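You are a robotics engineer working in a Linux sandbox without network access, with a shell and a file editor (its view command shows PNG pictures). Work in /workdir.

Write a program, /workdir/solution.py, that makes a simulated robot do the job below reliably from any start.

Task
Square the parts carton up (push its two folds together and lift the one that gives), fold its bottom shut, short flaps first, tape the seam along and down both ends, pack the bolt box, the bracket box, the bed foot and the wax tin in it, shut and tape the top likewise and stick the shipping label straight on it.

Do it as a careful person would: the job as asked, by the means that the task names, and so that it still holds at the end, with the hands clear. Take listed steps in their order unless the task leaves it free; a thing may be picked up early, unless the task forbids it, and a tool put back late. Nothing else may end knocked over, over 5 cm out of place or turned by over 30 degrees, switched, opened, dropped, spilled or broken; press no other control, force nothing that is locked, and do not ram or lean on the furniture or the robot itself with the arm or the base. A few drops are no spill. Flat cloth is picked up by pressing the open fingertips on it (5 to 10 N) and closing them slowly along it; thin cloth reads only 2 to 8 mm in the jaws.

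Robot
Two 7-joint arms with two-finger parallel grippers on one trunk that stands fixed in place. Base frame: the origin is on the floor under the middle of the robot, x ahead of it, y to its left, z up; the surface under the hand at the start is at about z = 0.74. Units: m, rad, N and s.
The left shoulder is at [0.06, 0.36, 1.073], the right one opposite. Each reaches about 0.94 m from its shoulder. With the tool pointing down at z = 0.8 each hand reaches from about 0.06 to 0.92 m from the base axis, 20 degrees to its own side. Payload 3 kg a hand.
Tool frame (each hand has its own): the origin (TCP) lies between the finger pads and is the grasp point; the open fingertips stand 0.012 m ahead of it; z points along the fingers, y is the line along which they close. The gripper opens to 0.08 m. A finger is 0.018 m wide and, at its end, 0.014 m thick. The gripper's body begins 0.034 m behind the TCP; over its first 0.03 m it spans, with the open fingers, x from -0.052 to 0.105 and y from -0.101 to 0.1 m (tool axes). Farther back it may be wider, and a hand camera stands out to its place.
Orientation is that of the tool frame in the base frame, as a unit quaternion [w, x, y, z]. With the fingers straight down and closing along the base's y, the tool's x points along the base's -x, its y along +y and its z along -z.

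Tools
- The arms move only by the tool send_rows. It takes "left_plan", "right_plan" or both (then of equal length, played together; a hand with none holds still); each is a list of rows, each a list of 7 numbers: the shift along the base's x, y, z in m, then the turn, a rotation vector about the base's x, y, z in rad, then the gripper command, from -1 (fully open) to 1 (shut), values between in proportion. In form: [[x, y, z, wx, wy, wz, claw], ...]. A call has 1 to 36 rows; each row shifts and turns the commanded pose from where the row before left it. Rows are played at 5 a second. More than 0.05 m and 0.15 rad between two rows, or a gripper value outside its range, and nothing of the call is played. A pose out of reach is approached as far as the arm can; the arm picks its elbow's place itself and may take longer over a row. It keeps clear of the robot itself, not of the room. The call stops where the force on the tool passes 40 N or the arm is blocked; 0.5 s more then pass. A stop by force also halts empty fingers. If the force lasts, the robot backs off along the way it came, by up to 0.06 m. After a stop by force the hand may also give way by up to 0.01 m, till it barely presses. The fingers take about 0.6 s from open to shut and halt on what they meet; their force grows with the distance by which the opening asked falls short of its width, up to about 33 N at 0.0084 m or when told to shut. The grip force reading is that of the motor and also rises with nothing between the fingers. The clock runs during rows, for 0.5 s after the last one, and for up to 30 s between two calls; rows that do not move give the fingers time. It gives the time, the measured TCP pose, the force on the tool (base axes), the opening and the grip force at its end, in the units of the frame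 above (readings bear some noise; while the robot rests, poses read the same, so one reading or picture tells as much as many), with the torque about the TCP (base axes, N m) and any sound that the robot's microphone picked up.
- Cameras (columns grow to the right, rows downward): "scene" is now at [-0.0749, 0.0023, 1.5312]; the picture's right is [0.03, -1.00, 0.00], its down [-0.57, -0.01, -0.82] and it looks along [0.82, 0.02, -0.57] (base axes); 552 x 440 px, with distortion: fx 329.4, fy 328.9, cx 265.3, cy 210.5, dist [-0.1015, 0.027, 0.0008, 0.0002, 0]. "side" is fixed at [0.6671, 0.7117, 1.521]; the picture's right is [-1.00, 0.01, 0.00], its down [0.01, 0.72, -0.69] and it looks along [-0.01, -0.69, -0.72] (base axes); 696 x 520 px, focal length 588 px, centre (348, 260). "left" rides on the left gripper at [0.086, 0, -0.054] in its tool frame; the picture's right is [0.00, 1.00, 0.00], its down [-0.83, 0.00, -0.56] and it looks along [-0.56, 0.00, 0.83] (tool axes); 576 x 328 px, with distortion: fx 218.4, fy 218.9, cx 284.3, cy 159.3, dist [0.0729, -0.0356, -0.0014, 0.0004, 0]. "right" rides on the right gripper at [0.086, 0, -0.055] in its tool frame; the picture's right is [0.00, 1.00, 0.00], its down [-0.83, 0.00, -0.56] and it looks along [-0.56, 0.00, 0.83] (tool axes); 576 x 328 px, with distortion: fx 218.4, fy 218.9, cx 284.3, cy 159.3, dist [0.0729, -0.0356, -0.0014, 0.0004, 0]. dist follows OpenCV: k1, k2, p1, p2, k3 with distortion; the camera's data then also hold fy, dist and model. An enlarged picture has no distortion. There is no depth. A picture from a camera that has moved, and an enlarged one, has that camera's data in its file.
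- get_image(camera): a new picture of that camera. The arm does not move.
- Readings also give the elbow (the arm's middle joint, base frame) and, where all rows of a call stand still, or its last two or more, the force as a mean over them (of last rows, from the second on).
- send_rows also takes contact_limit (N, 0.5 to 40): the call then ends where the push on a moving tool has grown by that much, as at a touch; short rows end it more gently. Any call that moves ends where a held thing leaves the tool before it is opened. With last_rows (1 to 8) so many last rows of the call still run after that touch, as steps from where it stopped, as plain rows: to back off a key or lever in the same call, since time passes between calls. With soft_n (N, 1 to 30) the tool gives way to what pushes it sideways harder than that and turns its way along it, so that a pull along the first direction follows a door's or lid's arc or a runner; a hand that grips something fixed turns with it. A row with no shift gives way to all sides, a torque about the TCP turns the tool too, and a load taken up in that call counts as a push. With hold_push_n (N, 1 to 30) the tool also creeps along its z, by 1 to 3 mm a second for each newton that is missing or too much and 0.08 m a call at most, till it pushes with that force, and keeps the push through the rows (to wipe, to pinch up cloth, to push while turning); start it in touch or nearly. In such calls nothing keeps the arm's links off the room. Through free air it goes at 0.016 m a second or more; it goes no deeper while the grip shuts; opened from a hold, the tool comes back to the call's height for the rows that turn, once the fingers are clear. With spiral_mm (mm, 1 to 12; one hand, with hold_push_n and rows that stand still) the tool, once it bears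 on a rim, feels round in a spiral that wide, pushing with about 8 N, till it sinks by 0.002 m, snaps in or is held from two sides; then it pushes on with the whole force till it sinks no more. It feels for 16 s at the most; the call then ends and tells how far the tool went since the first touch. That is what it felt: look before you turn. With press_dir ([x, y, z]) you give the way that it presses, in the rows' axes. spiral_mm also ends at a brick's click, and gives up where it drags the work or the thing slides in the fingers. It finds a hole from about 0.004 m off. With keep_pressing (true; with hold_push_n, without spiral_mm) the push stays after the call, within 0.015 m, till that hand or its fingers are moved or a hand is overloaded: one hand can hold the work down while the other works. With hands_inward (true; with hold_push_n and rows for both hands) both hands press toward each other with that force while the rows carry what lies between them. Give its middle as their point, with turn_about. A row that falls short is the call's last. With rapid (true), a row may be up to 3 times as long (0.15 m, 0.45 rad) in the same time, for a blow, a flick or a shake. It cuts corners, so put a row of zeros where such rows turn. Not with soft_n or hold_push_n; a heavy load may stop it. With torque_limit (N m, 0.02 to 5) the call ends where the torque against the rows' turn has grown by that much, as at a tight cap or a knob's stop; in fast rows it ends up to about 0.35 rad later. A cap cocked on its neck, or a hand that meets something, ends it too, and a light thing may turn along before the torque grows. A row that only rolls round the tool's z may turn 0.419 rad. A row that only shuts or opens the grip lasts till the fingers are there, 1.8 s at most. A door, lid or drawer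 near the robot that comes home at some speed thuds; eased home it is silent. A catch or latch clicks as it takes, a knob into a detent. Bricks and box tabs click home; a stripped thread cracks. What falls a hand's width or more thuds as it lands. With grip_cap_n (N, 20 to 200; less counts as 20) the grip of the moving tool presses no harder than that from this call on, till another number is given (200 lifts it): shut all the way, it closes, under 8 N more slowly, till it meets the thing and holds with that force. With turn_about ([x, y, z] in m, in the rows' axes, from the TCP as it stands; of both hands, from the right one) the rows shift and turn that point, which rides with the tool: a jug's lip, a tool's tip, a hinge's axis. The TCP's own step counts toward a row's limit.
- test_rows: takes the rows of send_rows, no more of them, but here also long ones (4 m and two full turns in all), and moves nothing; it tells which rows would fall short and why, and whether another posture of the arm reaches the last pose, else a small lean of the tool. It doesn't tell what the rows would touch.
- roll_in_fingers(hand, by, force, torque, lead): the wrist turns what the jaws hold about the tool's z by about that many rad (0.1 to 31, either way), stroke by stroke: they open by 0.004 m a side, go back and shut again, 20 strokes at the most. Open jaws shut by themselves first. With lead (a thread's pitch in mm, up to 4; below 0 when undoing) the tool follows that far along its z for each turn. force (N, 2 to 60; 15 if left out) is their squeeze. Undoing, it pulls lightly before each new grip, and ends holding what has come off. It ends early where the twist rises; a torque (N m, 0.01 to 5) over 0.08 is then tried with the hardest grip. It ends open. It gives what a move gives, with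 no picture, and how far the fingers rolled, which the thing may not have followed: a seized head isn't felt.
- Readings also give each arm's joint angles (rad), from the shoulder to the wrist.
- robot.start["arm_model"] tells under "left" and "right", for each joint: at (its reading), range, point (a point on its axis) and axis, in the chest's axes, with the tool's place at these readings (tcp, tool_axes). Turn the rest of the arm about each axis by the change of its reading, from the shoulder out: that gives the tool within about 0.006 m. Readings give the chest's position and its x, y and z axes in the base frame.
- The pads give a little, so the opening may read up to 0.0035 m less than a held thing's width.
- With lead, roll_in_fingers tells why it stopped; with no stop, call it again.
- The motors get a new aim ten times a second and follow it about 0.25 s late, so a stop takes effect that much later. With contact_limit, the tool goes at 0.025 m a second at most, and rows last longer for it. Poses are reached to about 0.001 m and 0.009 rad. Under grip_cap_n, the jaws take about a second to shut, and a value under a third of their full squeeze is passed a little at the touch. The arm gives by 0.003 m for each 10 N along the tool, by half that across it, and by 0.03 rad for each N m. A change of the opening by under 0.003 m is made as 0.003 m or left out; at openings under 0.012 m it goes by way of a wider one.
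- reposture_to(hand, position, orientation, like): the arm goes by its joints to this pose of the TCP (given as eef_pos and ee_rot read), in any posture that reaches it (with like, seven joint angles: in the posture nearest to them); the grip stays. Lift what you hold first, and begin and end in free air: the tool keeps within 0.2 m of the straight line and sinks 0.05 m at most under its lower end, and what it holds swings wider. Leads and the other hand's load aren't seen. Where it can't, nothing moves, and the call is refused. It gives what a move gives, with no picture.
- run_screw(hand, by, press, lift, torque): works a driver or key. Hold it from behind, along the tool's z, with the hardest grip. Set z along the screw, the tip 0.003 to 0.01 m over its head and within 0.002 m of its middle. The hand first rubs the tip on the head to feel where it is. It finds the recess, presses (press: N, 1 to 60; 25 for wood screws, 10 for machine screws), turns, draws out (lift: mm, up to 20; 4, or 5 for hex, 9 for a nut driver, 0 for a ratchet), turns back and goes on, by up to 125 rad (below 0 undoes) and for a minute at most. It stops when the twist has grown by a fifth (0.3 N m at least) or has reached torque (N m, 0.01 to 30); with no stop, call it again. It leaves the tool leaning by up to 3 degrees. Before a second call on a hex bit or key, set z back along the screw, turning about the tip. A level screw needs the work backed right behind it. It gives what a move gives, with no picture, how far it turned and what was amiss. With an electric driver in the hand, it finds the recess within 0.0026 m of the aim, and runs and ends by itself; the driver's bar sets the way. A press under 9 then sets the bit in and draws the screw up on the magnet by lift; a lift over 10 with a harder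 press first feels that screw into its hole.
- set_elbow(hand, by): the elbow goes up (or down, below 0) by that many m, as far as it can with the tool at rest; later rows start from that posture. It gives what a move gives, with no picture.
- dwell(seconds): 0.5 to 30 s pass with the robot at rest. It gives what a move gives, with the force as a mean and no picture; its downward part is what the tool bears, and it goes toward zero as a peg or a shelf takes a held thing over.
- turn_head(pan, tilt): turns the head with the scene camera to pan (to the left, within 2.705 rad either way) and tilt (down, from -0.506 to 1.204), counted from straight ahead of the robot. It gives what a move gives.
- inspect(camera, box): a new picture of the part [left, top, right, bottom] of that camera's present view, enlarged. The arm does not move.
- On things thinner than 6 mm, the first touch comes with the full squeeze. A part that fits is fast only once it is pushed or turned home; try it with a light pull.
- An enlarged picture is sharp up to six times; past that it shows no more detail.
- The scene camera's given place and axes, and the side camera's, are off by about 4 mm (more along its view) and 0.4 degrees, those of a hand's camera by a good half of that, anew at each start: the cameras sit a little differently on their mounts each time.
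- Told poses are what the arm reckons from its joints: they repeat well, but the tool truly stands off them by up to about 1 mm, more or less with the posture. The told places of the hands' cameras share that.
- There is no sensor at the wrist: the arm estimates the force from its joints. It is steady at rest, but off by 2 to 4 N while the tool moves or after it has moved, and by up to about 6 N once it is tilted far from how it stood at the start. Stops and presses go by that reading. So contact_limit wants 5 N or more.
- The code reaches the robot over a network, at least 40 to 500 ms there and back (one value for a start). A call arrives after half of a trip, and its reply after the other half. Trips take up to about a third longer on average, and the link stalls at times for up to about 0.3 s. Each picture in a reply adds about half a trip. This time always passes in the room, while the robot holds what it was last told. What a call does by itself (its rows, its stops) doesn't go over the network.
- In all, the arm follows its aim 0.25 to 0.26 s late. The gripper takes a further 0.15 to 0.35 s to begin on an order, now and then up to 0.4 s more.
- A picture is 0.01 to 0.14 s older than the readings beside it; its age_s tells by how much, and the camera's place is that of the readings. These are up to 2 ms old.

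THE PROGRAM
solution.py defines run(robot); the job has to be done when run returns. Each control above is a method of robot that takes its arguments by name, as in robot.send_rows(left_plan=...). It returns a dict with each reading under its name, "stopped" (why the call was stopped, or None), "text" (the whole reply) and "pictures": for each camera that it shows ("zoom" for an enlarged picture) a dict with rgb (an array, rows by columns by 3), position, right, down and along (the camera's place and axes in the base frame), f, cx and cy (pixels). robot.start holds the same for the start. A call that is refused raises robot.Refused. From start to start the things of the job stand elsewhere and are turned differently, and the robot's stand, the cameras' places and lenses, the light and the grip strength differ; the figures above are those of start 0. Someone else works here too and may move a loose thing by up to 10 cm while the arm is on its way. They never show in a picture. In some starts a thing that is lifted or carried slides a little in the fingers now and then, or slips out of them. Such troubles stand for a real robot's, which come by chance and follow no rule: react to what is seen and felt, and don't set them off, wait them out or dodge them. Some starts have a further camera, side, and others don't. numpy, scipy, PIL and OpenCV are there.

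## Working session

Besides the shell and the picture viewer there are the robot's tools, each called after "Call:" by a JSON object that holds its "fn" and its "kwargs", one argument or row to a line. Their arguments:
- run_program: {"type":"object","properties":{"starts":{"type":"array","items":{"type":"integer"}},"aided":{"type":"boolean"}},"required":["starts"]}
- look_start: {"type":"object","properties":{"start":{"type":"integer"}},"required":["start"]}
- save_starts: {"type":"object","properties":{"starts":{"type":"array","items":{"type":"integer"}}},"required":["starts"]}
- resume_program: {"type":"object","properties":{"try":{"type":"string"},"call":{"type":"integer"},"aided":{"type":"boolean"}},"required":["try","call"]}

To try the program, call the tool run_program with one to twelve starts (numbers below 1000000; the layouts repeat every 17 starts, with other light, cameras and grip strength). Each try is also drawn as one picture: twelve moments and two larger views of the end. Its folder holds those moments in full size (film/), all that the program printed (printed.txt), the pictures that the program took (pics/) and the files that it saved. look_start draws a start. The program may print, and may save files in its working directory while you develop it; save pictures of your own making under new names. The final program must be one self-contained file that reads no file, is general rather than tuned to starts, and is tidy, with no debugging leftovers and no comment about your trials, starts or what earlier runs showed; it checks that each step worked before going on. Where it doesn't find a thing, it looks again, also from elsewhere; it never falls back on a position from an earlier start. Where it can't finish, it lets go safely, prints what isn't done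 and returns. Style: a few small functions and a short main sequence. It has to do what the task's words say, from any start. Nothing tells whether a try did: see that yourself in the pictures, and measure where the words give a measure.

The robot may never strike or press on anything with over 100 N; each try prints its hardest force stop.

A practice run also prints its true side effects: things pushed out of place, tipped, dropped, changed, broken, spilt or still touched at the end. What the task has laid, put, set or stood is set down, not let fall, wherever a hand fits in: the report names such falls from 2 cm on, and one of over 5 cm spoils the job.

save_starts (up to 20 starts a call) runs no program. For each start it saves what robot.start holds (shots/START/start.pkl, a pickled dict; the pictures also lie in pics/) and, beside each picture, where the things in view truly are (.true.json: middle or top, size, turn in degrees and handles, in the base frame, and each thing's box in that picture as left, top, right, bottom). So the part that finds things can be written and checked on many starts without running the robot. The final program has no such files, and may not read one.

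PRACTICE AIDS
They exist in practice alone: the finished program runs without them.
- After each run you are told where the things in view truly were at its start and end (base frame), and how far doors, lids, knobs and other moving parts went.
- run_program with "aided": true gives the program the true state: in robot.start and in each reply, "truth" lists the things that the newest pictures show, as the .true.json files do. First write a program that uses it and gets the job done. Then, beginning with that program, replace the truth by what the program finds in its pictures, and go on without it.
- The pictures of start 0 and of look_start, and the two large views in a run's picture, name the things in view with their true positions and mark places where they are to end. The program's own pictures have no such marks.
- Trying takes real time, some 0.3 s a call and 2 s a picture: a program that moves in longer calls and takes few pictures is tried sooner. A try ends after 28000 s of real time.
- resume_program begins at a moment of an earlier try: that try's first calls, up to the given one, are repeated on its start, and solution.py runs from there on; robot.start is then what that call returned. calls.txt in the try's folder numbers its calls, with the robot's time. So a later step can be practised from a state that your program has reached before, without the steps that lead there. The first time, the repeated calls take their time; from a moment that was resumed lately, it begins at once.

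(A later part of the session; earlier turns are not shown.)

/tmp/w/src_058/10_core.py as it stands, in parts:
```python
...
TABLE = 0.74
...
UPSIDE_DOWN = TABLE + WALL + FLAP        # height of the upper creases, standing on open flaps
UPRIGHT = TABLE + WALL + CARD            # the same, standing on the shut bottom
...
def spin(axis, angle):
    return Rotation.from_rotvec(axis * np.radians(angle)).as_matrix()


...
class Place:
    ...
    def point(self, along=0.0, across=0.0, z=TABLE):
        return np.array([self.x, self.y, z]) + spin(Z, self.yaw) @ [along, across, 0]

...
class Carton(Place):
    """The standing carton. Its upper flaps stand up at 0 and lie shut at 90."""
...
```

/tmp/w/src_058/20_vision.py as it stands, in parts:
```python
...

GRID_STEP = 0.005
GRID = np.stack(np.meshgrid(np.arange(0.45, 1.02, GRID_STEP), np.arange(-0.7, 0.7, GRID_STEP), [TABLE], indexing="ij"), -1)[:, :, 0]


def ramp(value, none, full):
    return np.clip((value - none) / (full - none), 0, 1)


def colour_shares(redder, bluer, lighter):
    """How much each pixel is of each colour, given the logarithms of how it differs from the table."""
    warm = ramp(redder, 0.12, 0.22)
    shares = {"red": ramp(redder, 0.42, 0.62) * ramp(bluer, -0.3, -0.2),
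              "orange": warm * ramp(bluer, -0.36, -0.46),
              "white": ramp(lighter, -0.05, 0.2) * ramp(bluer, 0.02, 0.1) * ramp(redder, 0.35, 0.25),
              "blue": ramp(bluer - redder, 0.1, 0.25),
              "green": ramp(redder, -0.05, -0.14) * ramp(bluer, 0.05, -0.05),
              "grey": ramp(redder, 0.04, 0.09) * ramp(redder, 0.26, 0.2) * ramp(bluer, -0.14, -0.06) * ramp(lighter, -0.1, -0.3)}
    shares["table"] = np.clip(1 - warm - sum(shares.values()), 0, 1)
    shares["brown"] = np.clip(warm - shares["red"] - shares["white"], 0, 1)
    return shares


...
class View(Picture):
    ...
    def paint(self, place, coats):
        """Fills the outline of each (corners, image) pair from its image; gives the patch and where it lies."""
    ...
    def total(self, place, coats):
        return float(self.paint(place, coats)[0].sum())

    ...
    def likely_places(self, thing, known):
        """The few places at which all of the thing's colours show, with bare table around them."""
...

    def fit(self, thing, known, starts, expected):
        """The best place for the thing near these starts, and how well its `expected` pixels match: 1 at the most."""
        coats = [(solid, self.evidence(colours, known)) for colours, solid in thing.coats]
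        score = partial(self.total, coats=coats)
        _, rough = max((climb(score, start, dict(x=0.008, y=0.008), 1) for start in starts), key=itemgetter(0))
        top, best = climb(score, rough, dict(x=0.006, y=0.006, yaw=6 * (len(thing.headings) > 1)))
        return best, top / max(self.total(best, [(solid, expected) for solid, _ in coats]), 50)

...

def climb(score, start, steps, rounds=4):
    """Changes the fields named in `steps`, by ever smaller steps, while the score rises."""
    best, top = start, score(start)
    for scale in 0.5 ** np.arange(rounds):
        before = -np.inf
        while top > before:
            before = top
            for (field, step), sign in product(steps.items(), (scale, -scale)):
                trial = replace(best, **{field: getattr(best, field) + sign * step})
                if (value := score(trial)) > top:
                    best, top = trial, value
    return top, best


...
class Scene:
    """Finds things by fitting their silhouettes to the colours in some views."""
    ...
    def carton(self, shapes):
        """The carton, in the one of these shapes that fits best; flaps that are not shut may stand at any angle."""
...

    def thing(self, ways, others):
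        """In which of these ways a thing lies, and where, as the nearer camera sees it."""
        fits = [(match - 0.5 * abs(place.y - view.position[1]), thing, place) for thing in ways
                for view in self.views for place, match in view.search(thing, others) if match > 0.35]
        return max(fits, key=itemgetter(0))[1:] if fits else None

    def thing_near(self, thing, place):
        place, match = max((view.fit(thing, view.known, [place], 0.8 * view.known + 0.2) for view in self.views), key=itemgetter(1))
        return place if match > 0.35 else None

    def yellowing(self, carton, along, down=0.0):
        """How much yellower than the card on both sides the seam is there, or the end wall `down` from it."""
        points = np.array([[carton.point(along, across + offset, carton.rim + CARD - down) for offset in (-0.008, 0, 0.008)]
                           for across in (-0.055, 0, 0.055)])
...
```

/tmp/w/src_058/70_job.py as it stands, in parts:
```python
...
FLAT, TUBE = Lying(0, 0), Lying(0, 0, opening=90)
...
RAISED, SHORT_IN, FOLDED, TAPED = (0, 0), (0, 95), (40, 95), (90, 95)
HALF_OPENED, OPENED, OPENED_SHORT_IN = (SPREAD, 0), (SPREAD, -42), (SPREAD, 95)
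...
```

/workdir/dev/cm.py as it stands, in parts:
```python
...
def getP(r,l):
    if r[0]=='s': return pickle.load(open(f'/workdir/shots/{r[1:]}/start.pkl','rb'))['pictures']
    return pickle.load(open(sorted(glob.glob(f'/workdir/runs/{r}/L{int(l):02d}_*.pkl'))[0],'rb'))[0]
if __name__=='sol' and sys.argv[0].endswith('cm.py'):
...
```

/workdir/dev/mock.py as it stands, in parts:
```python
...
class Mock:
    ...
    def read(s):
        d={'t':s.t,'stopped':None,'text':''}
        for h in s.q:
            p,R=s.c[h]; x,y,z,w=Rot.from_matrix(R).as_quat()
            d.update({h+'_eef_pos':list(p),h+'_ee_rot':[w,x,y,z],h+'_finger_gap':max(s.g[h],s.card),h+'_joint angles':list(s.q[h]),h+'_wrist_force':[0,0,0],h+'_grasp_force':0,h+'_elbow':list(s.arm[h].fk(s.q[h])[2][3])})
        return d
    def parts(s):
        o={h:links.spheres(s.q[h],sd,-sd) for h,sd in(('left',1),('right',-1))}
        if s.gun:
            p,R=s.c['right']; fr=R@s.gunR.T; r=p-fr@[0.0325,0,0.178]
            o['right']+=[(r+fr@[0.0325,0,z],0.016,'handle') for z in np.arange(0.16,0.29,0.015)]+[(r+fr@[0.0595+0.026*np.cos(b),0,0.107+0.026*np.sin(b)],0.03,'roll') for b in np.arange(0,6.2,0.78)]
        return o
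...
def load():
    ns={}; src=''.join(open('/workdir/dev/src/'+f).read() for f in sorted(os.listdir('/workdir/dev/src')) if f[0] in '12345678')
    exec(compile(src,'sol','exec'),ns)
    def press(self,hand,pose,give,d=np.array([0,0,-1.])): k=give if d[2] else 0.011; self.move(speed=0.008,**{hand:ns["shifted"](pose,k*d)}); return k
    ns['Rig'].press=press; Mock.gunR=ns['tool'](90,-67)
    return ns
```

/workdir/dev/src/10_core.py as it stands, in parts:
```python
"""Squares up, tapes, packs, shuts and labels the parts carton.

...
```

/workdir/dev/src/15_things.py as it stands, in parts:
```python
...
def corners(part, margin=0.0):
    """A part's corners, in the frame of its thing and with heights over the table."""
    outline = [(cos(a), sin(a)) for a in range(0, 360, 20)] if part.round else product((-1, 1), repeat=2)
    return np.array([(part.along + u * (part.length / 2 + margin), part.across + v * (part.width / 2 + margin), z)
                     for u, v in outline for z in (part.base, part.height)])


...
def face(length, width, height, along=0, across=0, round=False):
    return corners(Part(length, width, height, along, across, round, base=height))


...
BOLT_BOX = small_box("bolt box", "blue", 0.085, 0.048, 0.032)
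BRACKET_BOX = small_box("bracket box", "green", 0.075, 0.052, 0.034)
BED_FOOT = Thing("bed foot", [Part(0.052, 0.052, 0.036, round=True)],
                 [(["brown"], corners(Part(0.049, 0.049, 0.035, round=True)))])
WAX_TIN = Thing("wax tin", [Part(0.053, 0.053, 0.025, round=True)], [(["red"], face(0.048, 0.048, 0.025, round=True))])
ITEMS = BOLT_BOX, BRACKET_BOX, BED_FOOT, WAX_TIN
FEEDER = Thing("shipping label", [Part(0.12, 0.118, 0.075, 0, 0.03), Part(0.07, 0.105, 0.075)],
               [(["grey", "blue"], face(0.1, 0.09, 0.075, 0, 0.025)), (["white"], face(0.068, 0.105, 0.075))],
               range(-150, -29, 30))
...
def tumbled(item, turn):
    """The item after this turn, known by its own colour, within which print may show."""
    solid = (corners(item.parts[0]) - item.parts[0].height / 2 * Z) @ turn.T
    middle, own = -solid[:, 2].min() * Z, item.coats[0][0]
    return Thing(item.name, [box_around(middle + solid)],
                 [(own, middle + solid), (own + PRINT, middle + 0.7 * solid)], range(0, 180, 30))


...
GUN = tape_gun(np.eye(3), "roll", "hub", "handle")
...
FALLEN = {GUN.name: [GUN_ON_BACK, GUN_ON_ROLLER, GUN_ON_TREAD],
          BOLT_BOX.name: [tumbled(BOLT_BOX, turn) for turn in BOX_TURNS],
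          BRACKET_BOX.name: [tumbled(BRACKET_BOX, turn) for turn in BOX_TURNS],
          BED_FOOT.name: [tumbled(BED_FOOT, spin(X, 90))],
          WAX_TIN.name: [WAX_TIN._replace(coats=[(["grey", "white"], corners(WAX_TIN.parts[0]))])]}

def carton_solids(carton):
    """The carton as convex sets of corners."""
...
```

View /tmp/m.png

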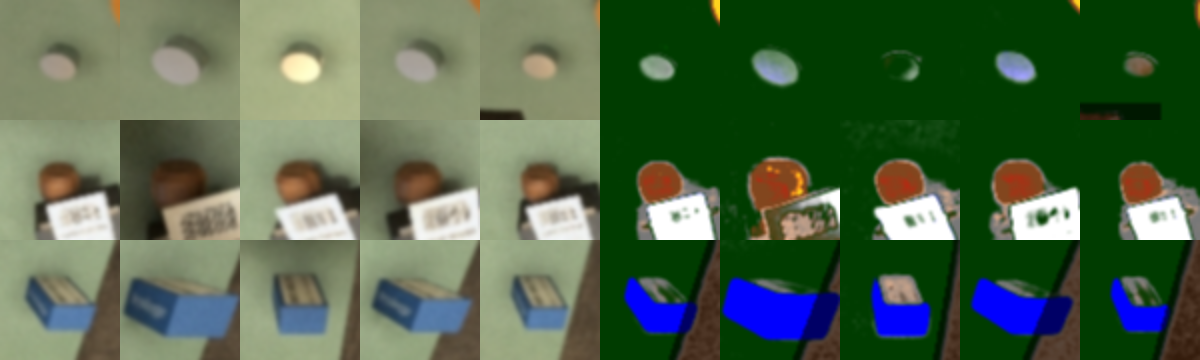

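```bash
cd /workdir/dev; python3 - <<'E'
p='src/15_things.py'; s=open(p).read()
s=s.replace('''          BED_FOOT.name: [tumbled(BED_FOOT, spin(X, 90))],
          WAX_TIN.name: [WAX_TIN._replace(coats=[(["grey", "white"], corners(WAX_TIN.parts[0]))])]}''','''          WAX_TIN.name: [WAX_TIN._replace(coats=[(["metal"], face(0.05, 0.05, 0.025, round=True))])]}''')
open(p,'w').write(s)
p='src/20_vision.py'; s=open(p).read()
s=s.replace('''    shares["brown"] = np.clip(warm - shares["red"] - shares["white"], 0, 1)
''','''    shares["brown"] = np.clip(warm - shares["red"] - shares["white"], 0, 1)
    shares["metal"] = ramp(redder, 0.04, 0.08) * ramp(redder, 0.32, 0.26) * ramp(bluer, -0.08, -0.02)
''')
a=s.index('    def fit(self, thing'); b=s.index('def climb')
s=s[:a]+'''    def scoring(self, thing, known):
        """A function that sums up the evidence for the thing being at a place."""
        return partial(self.total, coats=[(solid, self.evidence(colours, known)) for colours, solid in thing.coats])

    def fit(self, thing, known, starts, expected):
        """The best place for the thing near these starts, and how well its `expected` pixels match: 1 at the most."""
        score = self.scoring(thing, known)
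        _, rough = max((climb(score, start, dict(x=0.008, y=0.008), 1) for start in starts), key=itemgetter(0))
        top, best = climb(score, rough, dict(x=0.006, y=0.006, yaw=6 * (len(thing.headings) > 1)))
        return best, top / max(self.total(best, [(solid, expected) for _, solid in thing.coats]), 50)

    def apart_from(self, others):
        """The known part of the picture without the `others`, which are (place, solids) pairs."""
        known = self.known.copy()
        for place, solids in others:
            patch, window = self.paint(place, [(solid, self.whole) for solid in solids])
            known[window] *= 1 - patch
        return cv2.erode(known, np.ones((5, 5)))

    def search(self, thing, known):
        """Fits the thing wherever it may be."""
        for starts in self.likely_places(thing, known):
            place, match = self.fit(thing, known, starts, self.whole)
            table, around = (self.total(place, [(corners(part, 0.015), image) for part in thing.parts]
                                        + [(corners(part), 0 * image) for part in thing.parts])
                             for image in (known * self.shares["table"], known))
            yield place, match * min(table / (0.7 * around + 30), 1) ** 2


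'''+s[b:]
a=s.index('    def thing(self, ways'); b=s.index('    def thing_near')
s=s[:a]+'''    def thing(self, ways, others):
        """In which of these ways a thing lies, as all views have it, and where, as the nearer camera sees it."""
        views, found = [(view, view.apart_from(others)) for view in self.views], []
        for way in ways:
            fits = [(match - 0.5 * abs(place.y - view.position[1]), place)
                    for view, known in views for place, match in view.search(way, known) if match > 0.35]
            if fits:
                _, place = max(fits, key=itemgetter(0))
                evidence = sum(view.scoring(way, known)(place) for view, known in views)
                found.append((evidence * (1.25 if way is ways[0] else 1), way, place))
        return max(found, key=itemgetter(0))[1:] if found else None

'''+s[b:]
open(p,'w').write(s)
E
cat > /tmp/w/f3.py <<'E'
# all ways on all saved two-camera looks: wrong ways, false finds, misses
import sys,glob,pickle,numpy as np,cv2,time,re
from multiprocessing import Pool
exec(''.join(open(f).read() for f in sorted(glob.glob('/workdir/dev/src/[1-8]*.py'))))
cv2.setNumThreads(1)
def stages(step,tr):
    if step in('lay_out','gather'): return [FLAT]
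    if step.startswith('pack'): return [Carton(0,0,0,UPRIGHT,*OPENED)]
    up=tr['parts carton']['centre'][2]<0.83 if 'parts carton' in tr else True
    return [Carton(0,0,0,UPRIGHT if up else UPSIDE_DOWN,*s) for s in (FOLDED,TAPED)]
def one(f):
    P,tr,hands,step=pickle.load(open(f,'rb'))
    if 'left' not in P or 'right' not in P or hands['left'][0][2]<1.1: return ''
    sc=Scene([P['left'],P['right']]); c=sc.carton(stages(step,tr))
    if not c: return f[14:]+' no carton\n'
    others=[(c,carton_solids(c))]; o=''
    for th in GUN,FEEDER,*ITEMS:
        ways=[th,*FALLEN.get(th.name,[])]; r=sc.thing(ways,others); x=tr.get(th.name)
        if r and th in (GUN,FEEDER): others.append((r[1],[corners(p) for p in r[0].parts]))
        k=r and [w is r[0] for w in ways].index(True)
        inside=x is None or np.hypot(x['centre'][0]-c.x,x['centre'][1]-c.y)<0.08
        if th is FEEDER: continue
        if th is GUN:
            if not r or k or (x and x['tilt']>10): o+=' gun:%s true %s'%(r and (k,round(r[1].x,2),round(r[1].y,2),round(r[1].yaw)),x and (x['tilt'],x['yaw']))
        elif r and (inside or k or np.hypot(x['centre'][0]-r[1].x,x['centre'][1]-r[1].y)>0.015): o+=' %s:way%d at %.2f,%.2f true %s'%(th.name,k,r[1].x,r[1].y,x and (x['centre'],x['tilt']))
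        elif not r and not inside: o+=' %s:missed %s'%(th.name,x['centre'][:2])
    return o and f[14:]+o+'\n'
fs=sorted(f for g in sys.argv[1:] for f in glob.glob('/workdir/runs/'+g+'.pkl') if re.search('_(lay_out|gather|pack|tape)',f))
with Pool() as p: r=p.map(one,fs,1)
print(len(fs),'looks'); print(''.join(r))
E
nproc; time python3 /tmp/w/f3.py '058*/L*' '055*/L*' | cut -c1-200 | head -70
```

```text
2
322 looks
058_start22/L01_lay_out.pkl wax tin:way1 at 1.03,0.16 true ([0.759, -0.483, 0.752], 0)
058_start22/L03_lay_out.pkl wax tin:way1 at 1.03,-0.19 true ([0.759, -0.483, 0.752], 0)
058_start22/L12_tape.pkl wax tin:way1 at 0.68,0.33 true ([0.759, -0.483, 0.752], 0)
058_start23/L26_packwax.pkl wax tin:way1 at 1.03,-0.09 true ([0.612, 0.035, 0.792], 0)
058_start23/L32_tape.pkl wax tin:way1 at 1.02,-0.09 true ([0.614, 0.038, 0.792], 0)
058_start30/L05_gather.pkl wax tin:way1 at 0.83,0.51 true ([0.847, -0.43, 0.752], 0)
058_start31/L01_lay_out.pkl wax tin:way1 at 1.02,-0.19 true ([0.799, -0.483, 0.752], 0)
058_start31/L03_lay_out.pkl wax tin:way1 at 1.03,-0.19 true ([0.799, -0.483, 0.752], 0)
058_start31/L05_gather.pkl wax tin:way1 at 0.66,0.33 true ([0.799, -0.483, 0.752], 0)
058_start31/L07_gather.pkl wax tin:way1 at 1.03,0.17 true ([0.799, -0.483, 0.752], 0)
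058_start31/L16_tape.pkl wax tin:way1 at 0.66,0.33 true ([0.799, -0.483, 0.752], 0)
058_start31/L24_packbol.pkl wax tin:way1 at 1.03,0.16 true ([0.799, -0.483, 0.752], 0)
058_start31/L28_packbed.pkl wax tin:way1 at 1.03,0.17 true ([0.799, -0.483, 0.752], 0)
058_start31/L32_packwax.pkl wax tin:way1 at 1.03,-0.19 true ([0.621, 0.012, 0.792], 0)
058_start31/L37_tape.pkl gun:None true None wax tin:way0 at 0.71,-0.10 true ([0.623, 0.013, 0.792], 0)
058_start31/L38_tape.pkl gun:(1, np.float64(0.82), np.float64(-0.03), 45) true (176, 44.0) wax tin:way1 at 1.04,-0.19 true ([0.623, 0.013, 0.792], 0)
058_start32/L03_lay_out.pkl wax tin:way1 at 0.65,0.34 true ([0.731, -0.453, 0.752], 0)
058_start32/L12_tape.pkl wax tin:way1 at 0.65,0.34 true ([0.731, -0.453, 0.752], 0)
058_start32/L26_packwax.pkl wax tin:way1 at 1.03,-0.03 true ([0.634, 0.014, 0.792], 0)
058_start32/L32_tape.pkl wax tin:way1 at 1.03,-0.23 true ([0.637, 0.022, 0.792], 0)
058_start34/L03_lay_out.pkl wax tin:way1 at 0.89,-0.18 true ([0.79, -0.465, 0.752], 0)
058_start34/L05_gather.pkl wax tin:way1 at 0.89,-0.18 true ([0.79, -0.465, 0.752], 0)
058_start35/L03_lay_out.pkl wax tin:way1 at 1.04,0.12 true ([0.749, -0.496, 0.752], 0)
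058_start35/L12_tape.pkl wax tin:way1 at 1.04,0.12 true ([0.749, -0.496, 0.752], 0)
058_start35/L22_packbra.pkl wax tin:way1 at 1.03,0.12 true ([0.749, -0.496, 0.752], 0)
058_start35/L24_packbed.pkl wax tin:way1 at 1.02,0.12 true ([0.749, -0.496, 0.752], 0)
058_start35/L31_tape.pkl wax tin:way1 at 1.02,0.10 true ([0.621, 0.009, 0.792], 0)
058_start35/L35_tape.pkl wax tin:way1 at 1.02,0.10 true ([0.622, 0.009, 0.792], 0)
058_start36/L34_packwax.pkl wax tin:way1 at 1.04,0.21 true ([0.623, 0.011, 0.792], 0)
058_start36/L40_tape.pkl gun:(3, np.float64(0.72), np.float64(-0.16), 145) true (90, 148.0) wax tin:way1 at 1.04,0.22 true ([0.623, 0.017, 0.792], 0)
058_start36/L41_tape.pkl gun:(3, np.float64(0.73), np.float64(-0.08), -166) true (90, -165.0) wax tin:way1 at 1.03,0.21 true ([0.623, 0.035, 0.792], 0)
058_start36/L42_tape.pkl gun:(3, np.float64(0.71), np.float64(-0.01), -161) true (52, -160.0) bed foot:way0 at 0.70,-0.10 true ([0.601, 0.088, 0.761], 0) wax tin:way1 at 1.03,0.21 true ([0.599, 0.088,
058_start36/L43_tape.pkl bed foot:way0 at 0.58,-0.05 true ([0.597, 0.102, 0.761], 0) wax tin:way1 at 1.03,0.22 true ([0.595, 0.103, 0.792], 0)
058_start36/L44_tape.pkl bed foot:way0 at 0.57,-0.05 true ([0.597, 0.102, 0.761], 0) wax tin:way1 at 1.03,0.22 true ([0.595, 0.103, 0.792], 0)
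058_start36/L45_tape.pkl bed foot:way0 at 0.58,-0.06 true ([0.597, 0.102, 0.761], 0) wax tin:way1 at 1.03,0.21 true ([0.595, 0.103, 0.792], 0)
058_start36/L46_tape.pkl bed foot:way0 at 0.57,-0.05 true ([0.597, 0.102, 0.761], 0) wax tin:way1 at 1.03,0.20 true ([0.595, 0.103, 0.792], 0)
058_start36/L47_tape.pkl bed foot:way0 at 0.57,-0.05 true ([0.597, 0.102, 0.761], 0) wax tin:way1 at 1.04,0.21 true ([0.595, 0.103, 0.792], 0)
058_start36/L48_tape.pkl wax tin:way1 at 1.03,0.22 true ([0.595, 0.103, 0.792], 0)
058_start36/L49_tape.pkl wax tin:way1 at 1.04,-0.14 true ([0.595, 0.103, 0.792], 0)
058_start36/L51_tape.pkl wax tin:way1 at 1.03,0.21 true ([0.595, 0.103, 0.792], 0)
058_start37/L24_packbol.pkl bolt box:missed [0.729, 0.151]
058_start37/L25_packbol.pkl bolt box:missed [0.729, 0.151]
058_start37/L27_packbol.pkl bolt box:missed [0.729, 0.151] wax tin:way1 at 1.03,0.17 true ([0.715, -0.484, 0.752], 0)
058_start37/L28_packbol.pkl bolt box:missed [0.729, 0.151]
058_start38/L01_lay_out.pkl wax tin:way1 at 0.61,0.29 true ([0.737, -0.444, 0.752], 0)
058_start38/L03_lay_out.pkl wax tin:way1 at 0.62,0.29 true ([0.737, -0.444, 0.752], 0)
058_start38/L05_gather.pkl wax tin:way1 at 0.62,0.28 true ([0.737, -0.444, 0.752], 0)
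058_start38/L07_gather.pkl wax tin:way1 at 0.61,0.29 true ([0.737, -0.444, 0.752], 0)
058_start38/L09_gather.pkl wax tin:way1 at 0.61,0.30 true ([0.737, -0.444, 0.752], 0)
058_start38/L18_tape.pkl bolt box:missed [0.624, 0.308] wax tin:way1 at 0.61,0.31 true ([0.737, -0.444, 0.752], 0)
058_start38/L27_packbol.pkl bolt box:missed [0.62, 0.302]
058_start38/L28_packbol.pkl bolt box:missed [0.62, 0.302]
058_start38/L35_packbed.pkl wax tin:way1 at 1.03,0.22 true ([0.737, -0.444, 0.752], 0)
058_start38/L37_packwax.pkl wax tin:way1 at 1.03,0.22 true ([0.622, 0.011, 0.792], 0)
058_start38/L43_tape.pkl wax tin:way1 at 1.03,-0.13 true ([0.73, 0.059, 0.792], 0)
058_start38/L45_tape.pkl wax tin:way1 at 1.03,-0.13 true ([0.73, 0.059, 0.792], 0)
058_start38/L49_tape.pkl wax tin:way1 at 1.02,0.22 true ([0.73, 0.059, 0.792], 0)
058_start38/L52_tape.pkl wax tin:way1 at 1.02,0.23 true ([0.73, 0.059, 0.792], 0)
058_start38/L53_tape.pkl wax tin:way1 at 1.04,0.23 true ([0.73, 0.059, 0.792], 0)
058_start38/L55_tape.pkl wax tin:way1 at 1.03,0.22 true ([0.73, 0.059, 0.792], 0)
058_start38/L59_tape.pkl wax tin:way1 at 1.03,-0.13 true ([0.729, 0.059, 0.792], 0)
058_start38/L63_tape.pkl wax tin:way1 at 1.03,0.23 true ([0.728, 0.06, 0.792], 0)
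058_start38/L67_tape.pkl wax tin:way1 at 1.03,0.23 true ([0.726, 0.06, 0.792], 0)
058_start38/L71_tape.pkl wax tin:way1 at 1.03,0.23 true ([0.724, 0.061, 0.792], 0)
058_start38/L73_tape.pkl wax tin:way1 at 1.03,0.22 true ([0.724, 0.061, 0.792], 0)
058_start38/L77_tape.pkl wax tin:way1 at 1.03,0.22 true ([0.722, 0.062, 0.792], 0)
058_start38/L78_tape.pkl wax tin:way1 at 1.03,-0.13 true ([0.722, 0.062, 0.792], 0)
058_start39/L13_tape.pkl wax tin:way1 at 1.04,0.16 true ([0.759, -0.483, 0.752], 0)
058_start39/L15_tape.pkl wax tin:way1 at 1.04,0.15 true ([0.759, -0.483, 0.752], 0)
real	2m9.447s
user	4m12.651s
sys	0m0.768s
```

```bash
cd /workdir/dev; python3 - <<'E'
p='src/20_vision.py'; s=open(p).read()
s=s.replace('''GRID_STEP = 0.005
GRID = np.stack(np.meshgrid(np.arange(0.45, 1.02, GRID_STEP), np.arange(-0.7, 0.7, GRID_STEP), [TABLE], indexing="ij"), -1)[:, :, 0]
''','''FARTHEST = 1.005                         # no hand reaches a thing beyond this
GRID_STEP = 0.005
GRID = np.stack(np.meshgrid(np.arange(0.45, FARTHEST, GRID_STEP), np.arange(-0.7, 0.7, GRID_STEP), [TABLE],
                            indexing="ij"), -1)[:, :, 0]
''')
s=s.replace('''            yield place, match * min(table / (0.7 * around + 30), 1) ** 2
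''','''            if place.point(thing.parts[0].along, thing.parts[0].across)[0] < FARTHEST:
                yield place, match * min(table / (0.7 * around + 30), 1) ** 2
''')
open(p,'w').write(s)
s=open('/tmp/w/f3.py').read()
s=s.replace("if r and th in (GUN,FEEDER):","if r:").replace("elif r and (inside or","elif step=='tape' and inside: pass\n        elif r and (inside or")
open('/tmp/w/f3.py','w').write(s)
E
cat > /tmp/w/f4.py <<'E'
import sys,glob,pickle,numpy as np,cv2,time
exec(''.join(open(f).read() for f in sorted(glob.glob('/workdir/dev/src/[1-8]*.py'))))
pics=[]
for f in sorted(glob.glob('/workdir/runs/057*/L*.pkl')):
    P,tr,hands,step=pickle.load(open(f,'rb')); pics+=[P['left'],P['right']]; t=time.time()
    sc=Scene(pics); c=sc.carton([Carton(0,0,0,UPSIDE_DOWN,*FOLDED)]); others=[(c,carton_solids(c))]; o=''
    for th in GUN,FEEDER,*ITEMS:
        ways=[th,*FALLEN.get(th.name,[])]; r=sc.thing(ways,others); x=tr.get(th.name)
        if r: others.append((r[1],[corners(p) for p in r[0].parts]))
        if th in ITEMS: o+=' | %s %s'%(th.name,r and 'way%d e%.0f y%.0f'%([w is r[0] for w in ways].index(True),1e3*np.hypot(x['centre'][0]-r[1].x,x['centre'][1]-r[1].y),r[1].yaw))
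    print(len(pics),o,'%.1fs'%(time.time()-t))
print([(k,tr[k]['yaw'],tr[k]['size']) for k in('bolt box','bracket box')])
E
python3 /tmp/w/f4.py; python3 /tmp/w/f3.py '058*/L*' '055*/L*' '052*/L*' | sed 's/np.float64//g' | cut -c1-170 | head -70
```

```text
2  | bolt box way3 e4 y90 | bracket box way3 e0 y94 | bed foot None | wax tin None 2.0s
4  | bolt box way3 e9 y76 | bracket box way3 e0 y94 | bed foot None | wax tin way1 e212 y0 4.1s
6  | bolt box way3 e4 y99 | bracket box way3 e1 y88 | bed foot None | wax tin way1 e420 y0 6.3s
8  | bolt box way3 e4 y99 | bracket box way3 e1 y88 | bed foot None | wax tin way1 e420 y0 8.4s
10  | bolt box way3 e4 y99 | bracket box way3 e1 y88 | bed foot None | wax tin way1 e5 y0 10.6s
[('bolt box', -180.0, [0.085, 0.048, 0.032]), ('bracket box', -180.0, [0.075, 0.052, 0.034])]
592 looks
052_start21/L19_tape.pkl bolt box:missed [0.616, 0.312] wax tin:way1 at 0.61,0.33 true ([0.736, -0.444, 0.752], 0)
052_start21/L26_packbol.pkl bolt box:missed [0.616, 0.312]
052_start22/L11_tape.pkl gun:(2, (0.76), (-0.3), 18) true None
052_start22/L12_tape.pkl gun:(2, (0.76), (-0.3), 20) true (90, 20.0)
052_start22/L13_tape.pkl gun:(2, (0.76), (-0.3), 20) true (90, 20.0)
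052_start22/L14_tape.pkl gun:(2, (0.76), (-0.3), 20) true None
052_start22/L15_tape.pkl gun:(2, (0.76), (-0.3), 18) true None
052_start25/L31_packwax.pkl wax tin:way1 at 1.00,0.13 true ([0.635, 0.008, 0.792], 0)
052_start28/L01_lay_out.pkl wax tin:way1 at 0.97,-0.04 true ([0.632, -0.541, 0.752], 0)
052_start28/L02_lay_out.pkl wax tin:way1 at 0.95,-0.04 true ([0.632, -0.541, 0.752], 0)
052_start28/L03_lay_out.pkl bolt box:way2 at 0.74,0.27 true ([0.747, 0.271, 0.756], 0)
052_start28/L05_lay_out.pkl wax tin:way1 at 0.97,-0.04 true ([0.632, -0.541, 0.752], 0)
052_start28/L06_gather.pkl wax tin:way1 at 0.97,-0.04 true ([0.632, -0.541, 0.752], 0)
052_start28/L07_gather.pkl bolt box:way2 at 0.74,0.27 true ([0.747, 0.271, 0.756], 0)
052_start28/L18_tape.pkl wax tin:way1 at 0.96,-0.04 true ([0.632, -0.541, 0.752], 0)
052_start28/L26_packbol.pkl wax tin:way1 at 0.97,-0.04 true ([0.632, -0.541, 0.752], 0)
052_start28/L28_packbra.pkl bracket box:missed [0.734, -0.623]
052_start28/L29_packbra.pkl bracket box:missed [0.734, -0.623] wax tin:way1 at 0.97,-0.03 true ([0.632, -0.541, 0.752], 0)
052_start28/L32_packbra.pkl wax tin:missed [0.632, -0.541]
052_start28/L34_packbed.pkl wax tin:missed [0.632, -0.541]
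052_start28/L35_packwax.pkl wax tin:missed [0.632, -0.541]
052_start28/L38_packwax.pkl wax tin:way1 at 0.98,-0.03 true ([0.625, 0.011, 0.792], 0)
052_start29/L20_packbol.pkl bolt box:missed [0.611, 0.328]
052_start30/L19_tape.pkl gun:None true None
052_start30/L23_tape.pkl gun:None true None
052_start30/L24_tape.pkl gun:None true None
052_start30/L25_tape.pkl gun:(3, (1.02), (-0.23), 120) true None bed foot:way0 at 0.99,-0.31 true ([0.626, 0.328, 0.758], 0)
052_start30/L26_tape.pkl gun:None true None
052_start30/L27_tape.pkl gun:None true None
052_start32/L12_tape.pkl gun:(3, (0.89), (-0.21), -184) true None
052_start32/L13_tape.pkl gun:(3, (0.88), (-0.21), -184) true (90, 176.0)
052_start32/L14_tape.pkl gun:(3, (0.89), (-0.21), -183) true None
052_start32/L15_tape.pkl gun:(3, (0.88), (-0.21), -184) true None
052_start32/L16_tape.pkl gun:(3, (0.89), (-0.22), -184) true None
058_start31/L37_tape.pkl gun:None true None
058_start31/L38_tape.pkl gun:(1, (0.82), (-0.03), 45) true (176, 44.0)
058_start36/L40_tape.pkl gun:(3, (0.72), (-0.16), 145) true (90, 148.0)
058_start36/L41_tape.pkl gun:(3, (0.73), (-0.08), -166) true (90, -165.0)
058_start36/L42_tape.pkl gun:(3, (0.71), (-0.01), -161) true (52, -160.0)
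058_start37/L24_packbol.pkl bolt box:missed [0.729, 0.151]
058_start37/L25_packbol.pkl bolt box:missed [0.729, 0.151]
058_start37/L27_packbol.pkl bolt box:missed [0.729, 0.151]
058_start37/L28_packbol.pkl bolt box:missed [0.729, 0.151]
058_start38/L18_tape.pkl bolt box:missed [0.624, 0.308] wax tin:way1 at 0.61,0.31 true ([0.737, -0.444, 0.752], 0)
058_start38/L27_packbol.pkl bolt box:missed [0.62, 0.302]
058_start38/L28_packbol.pkl bolt box:missed [0.62, 0.302]
```

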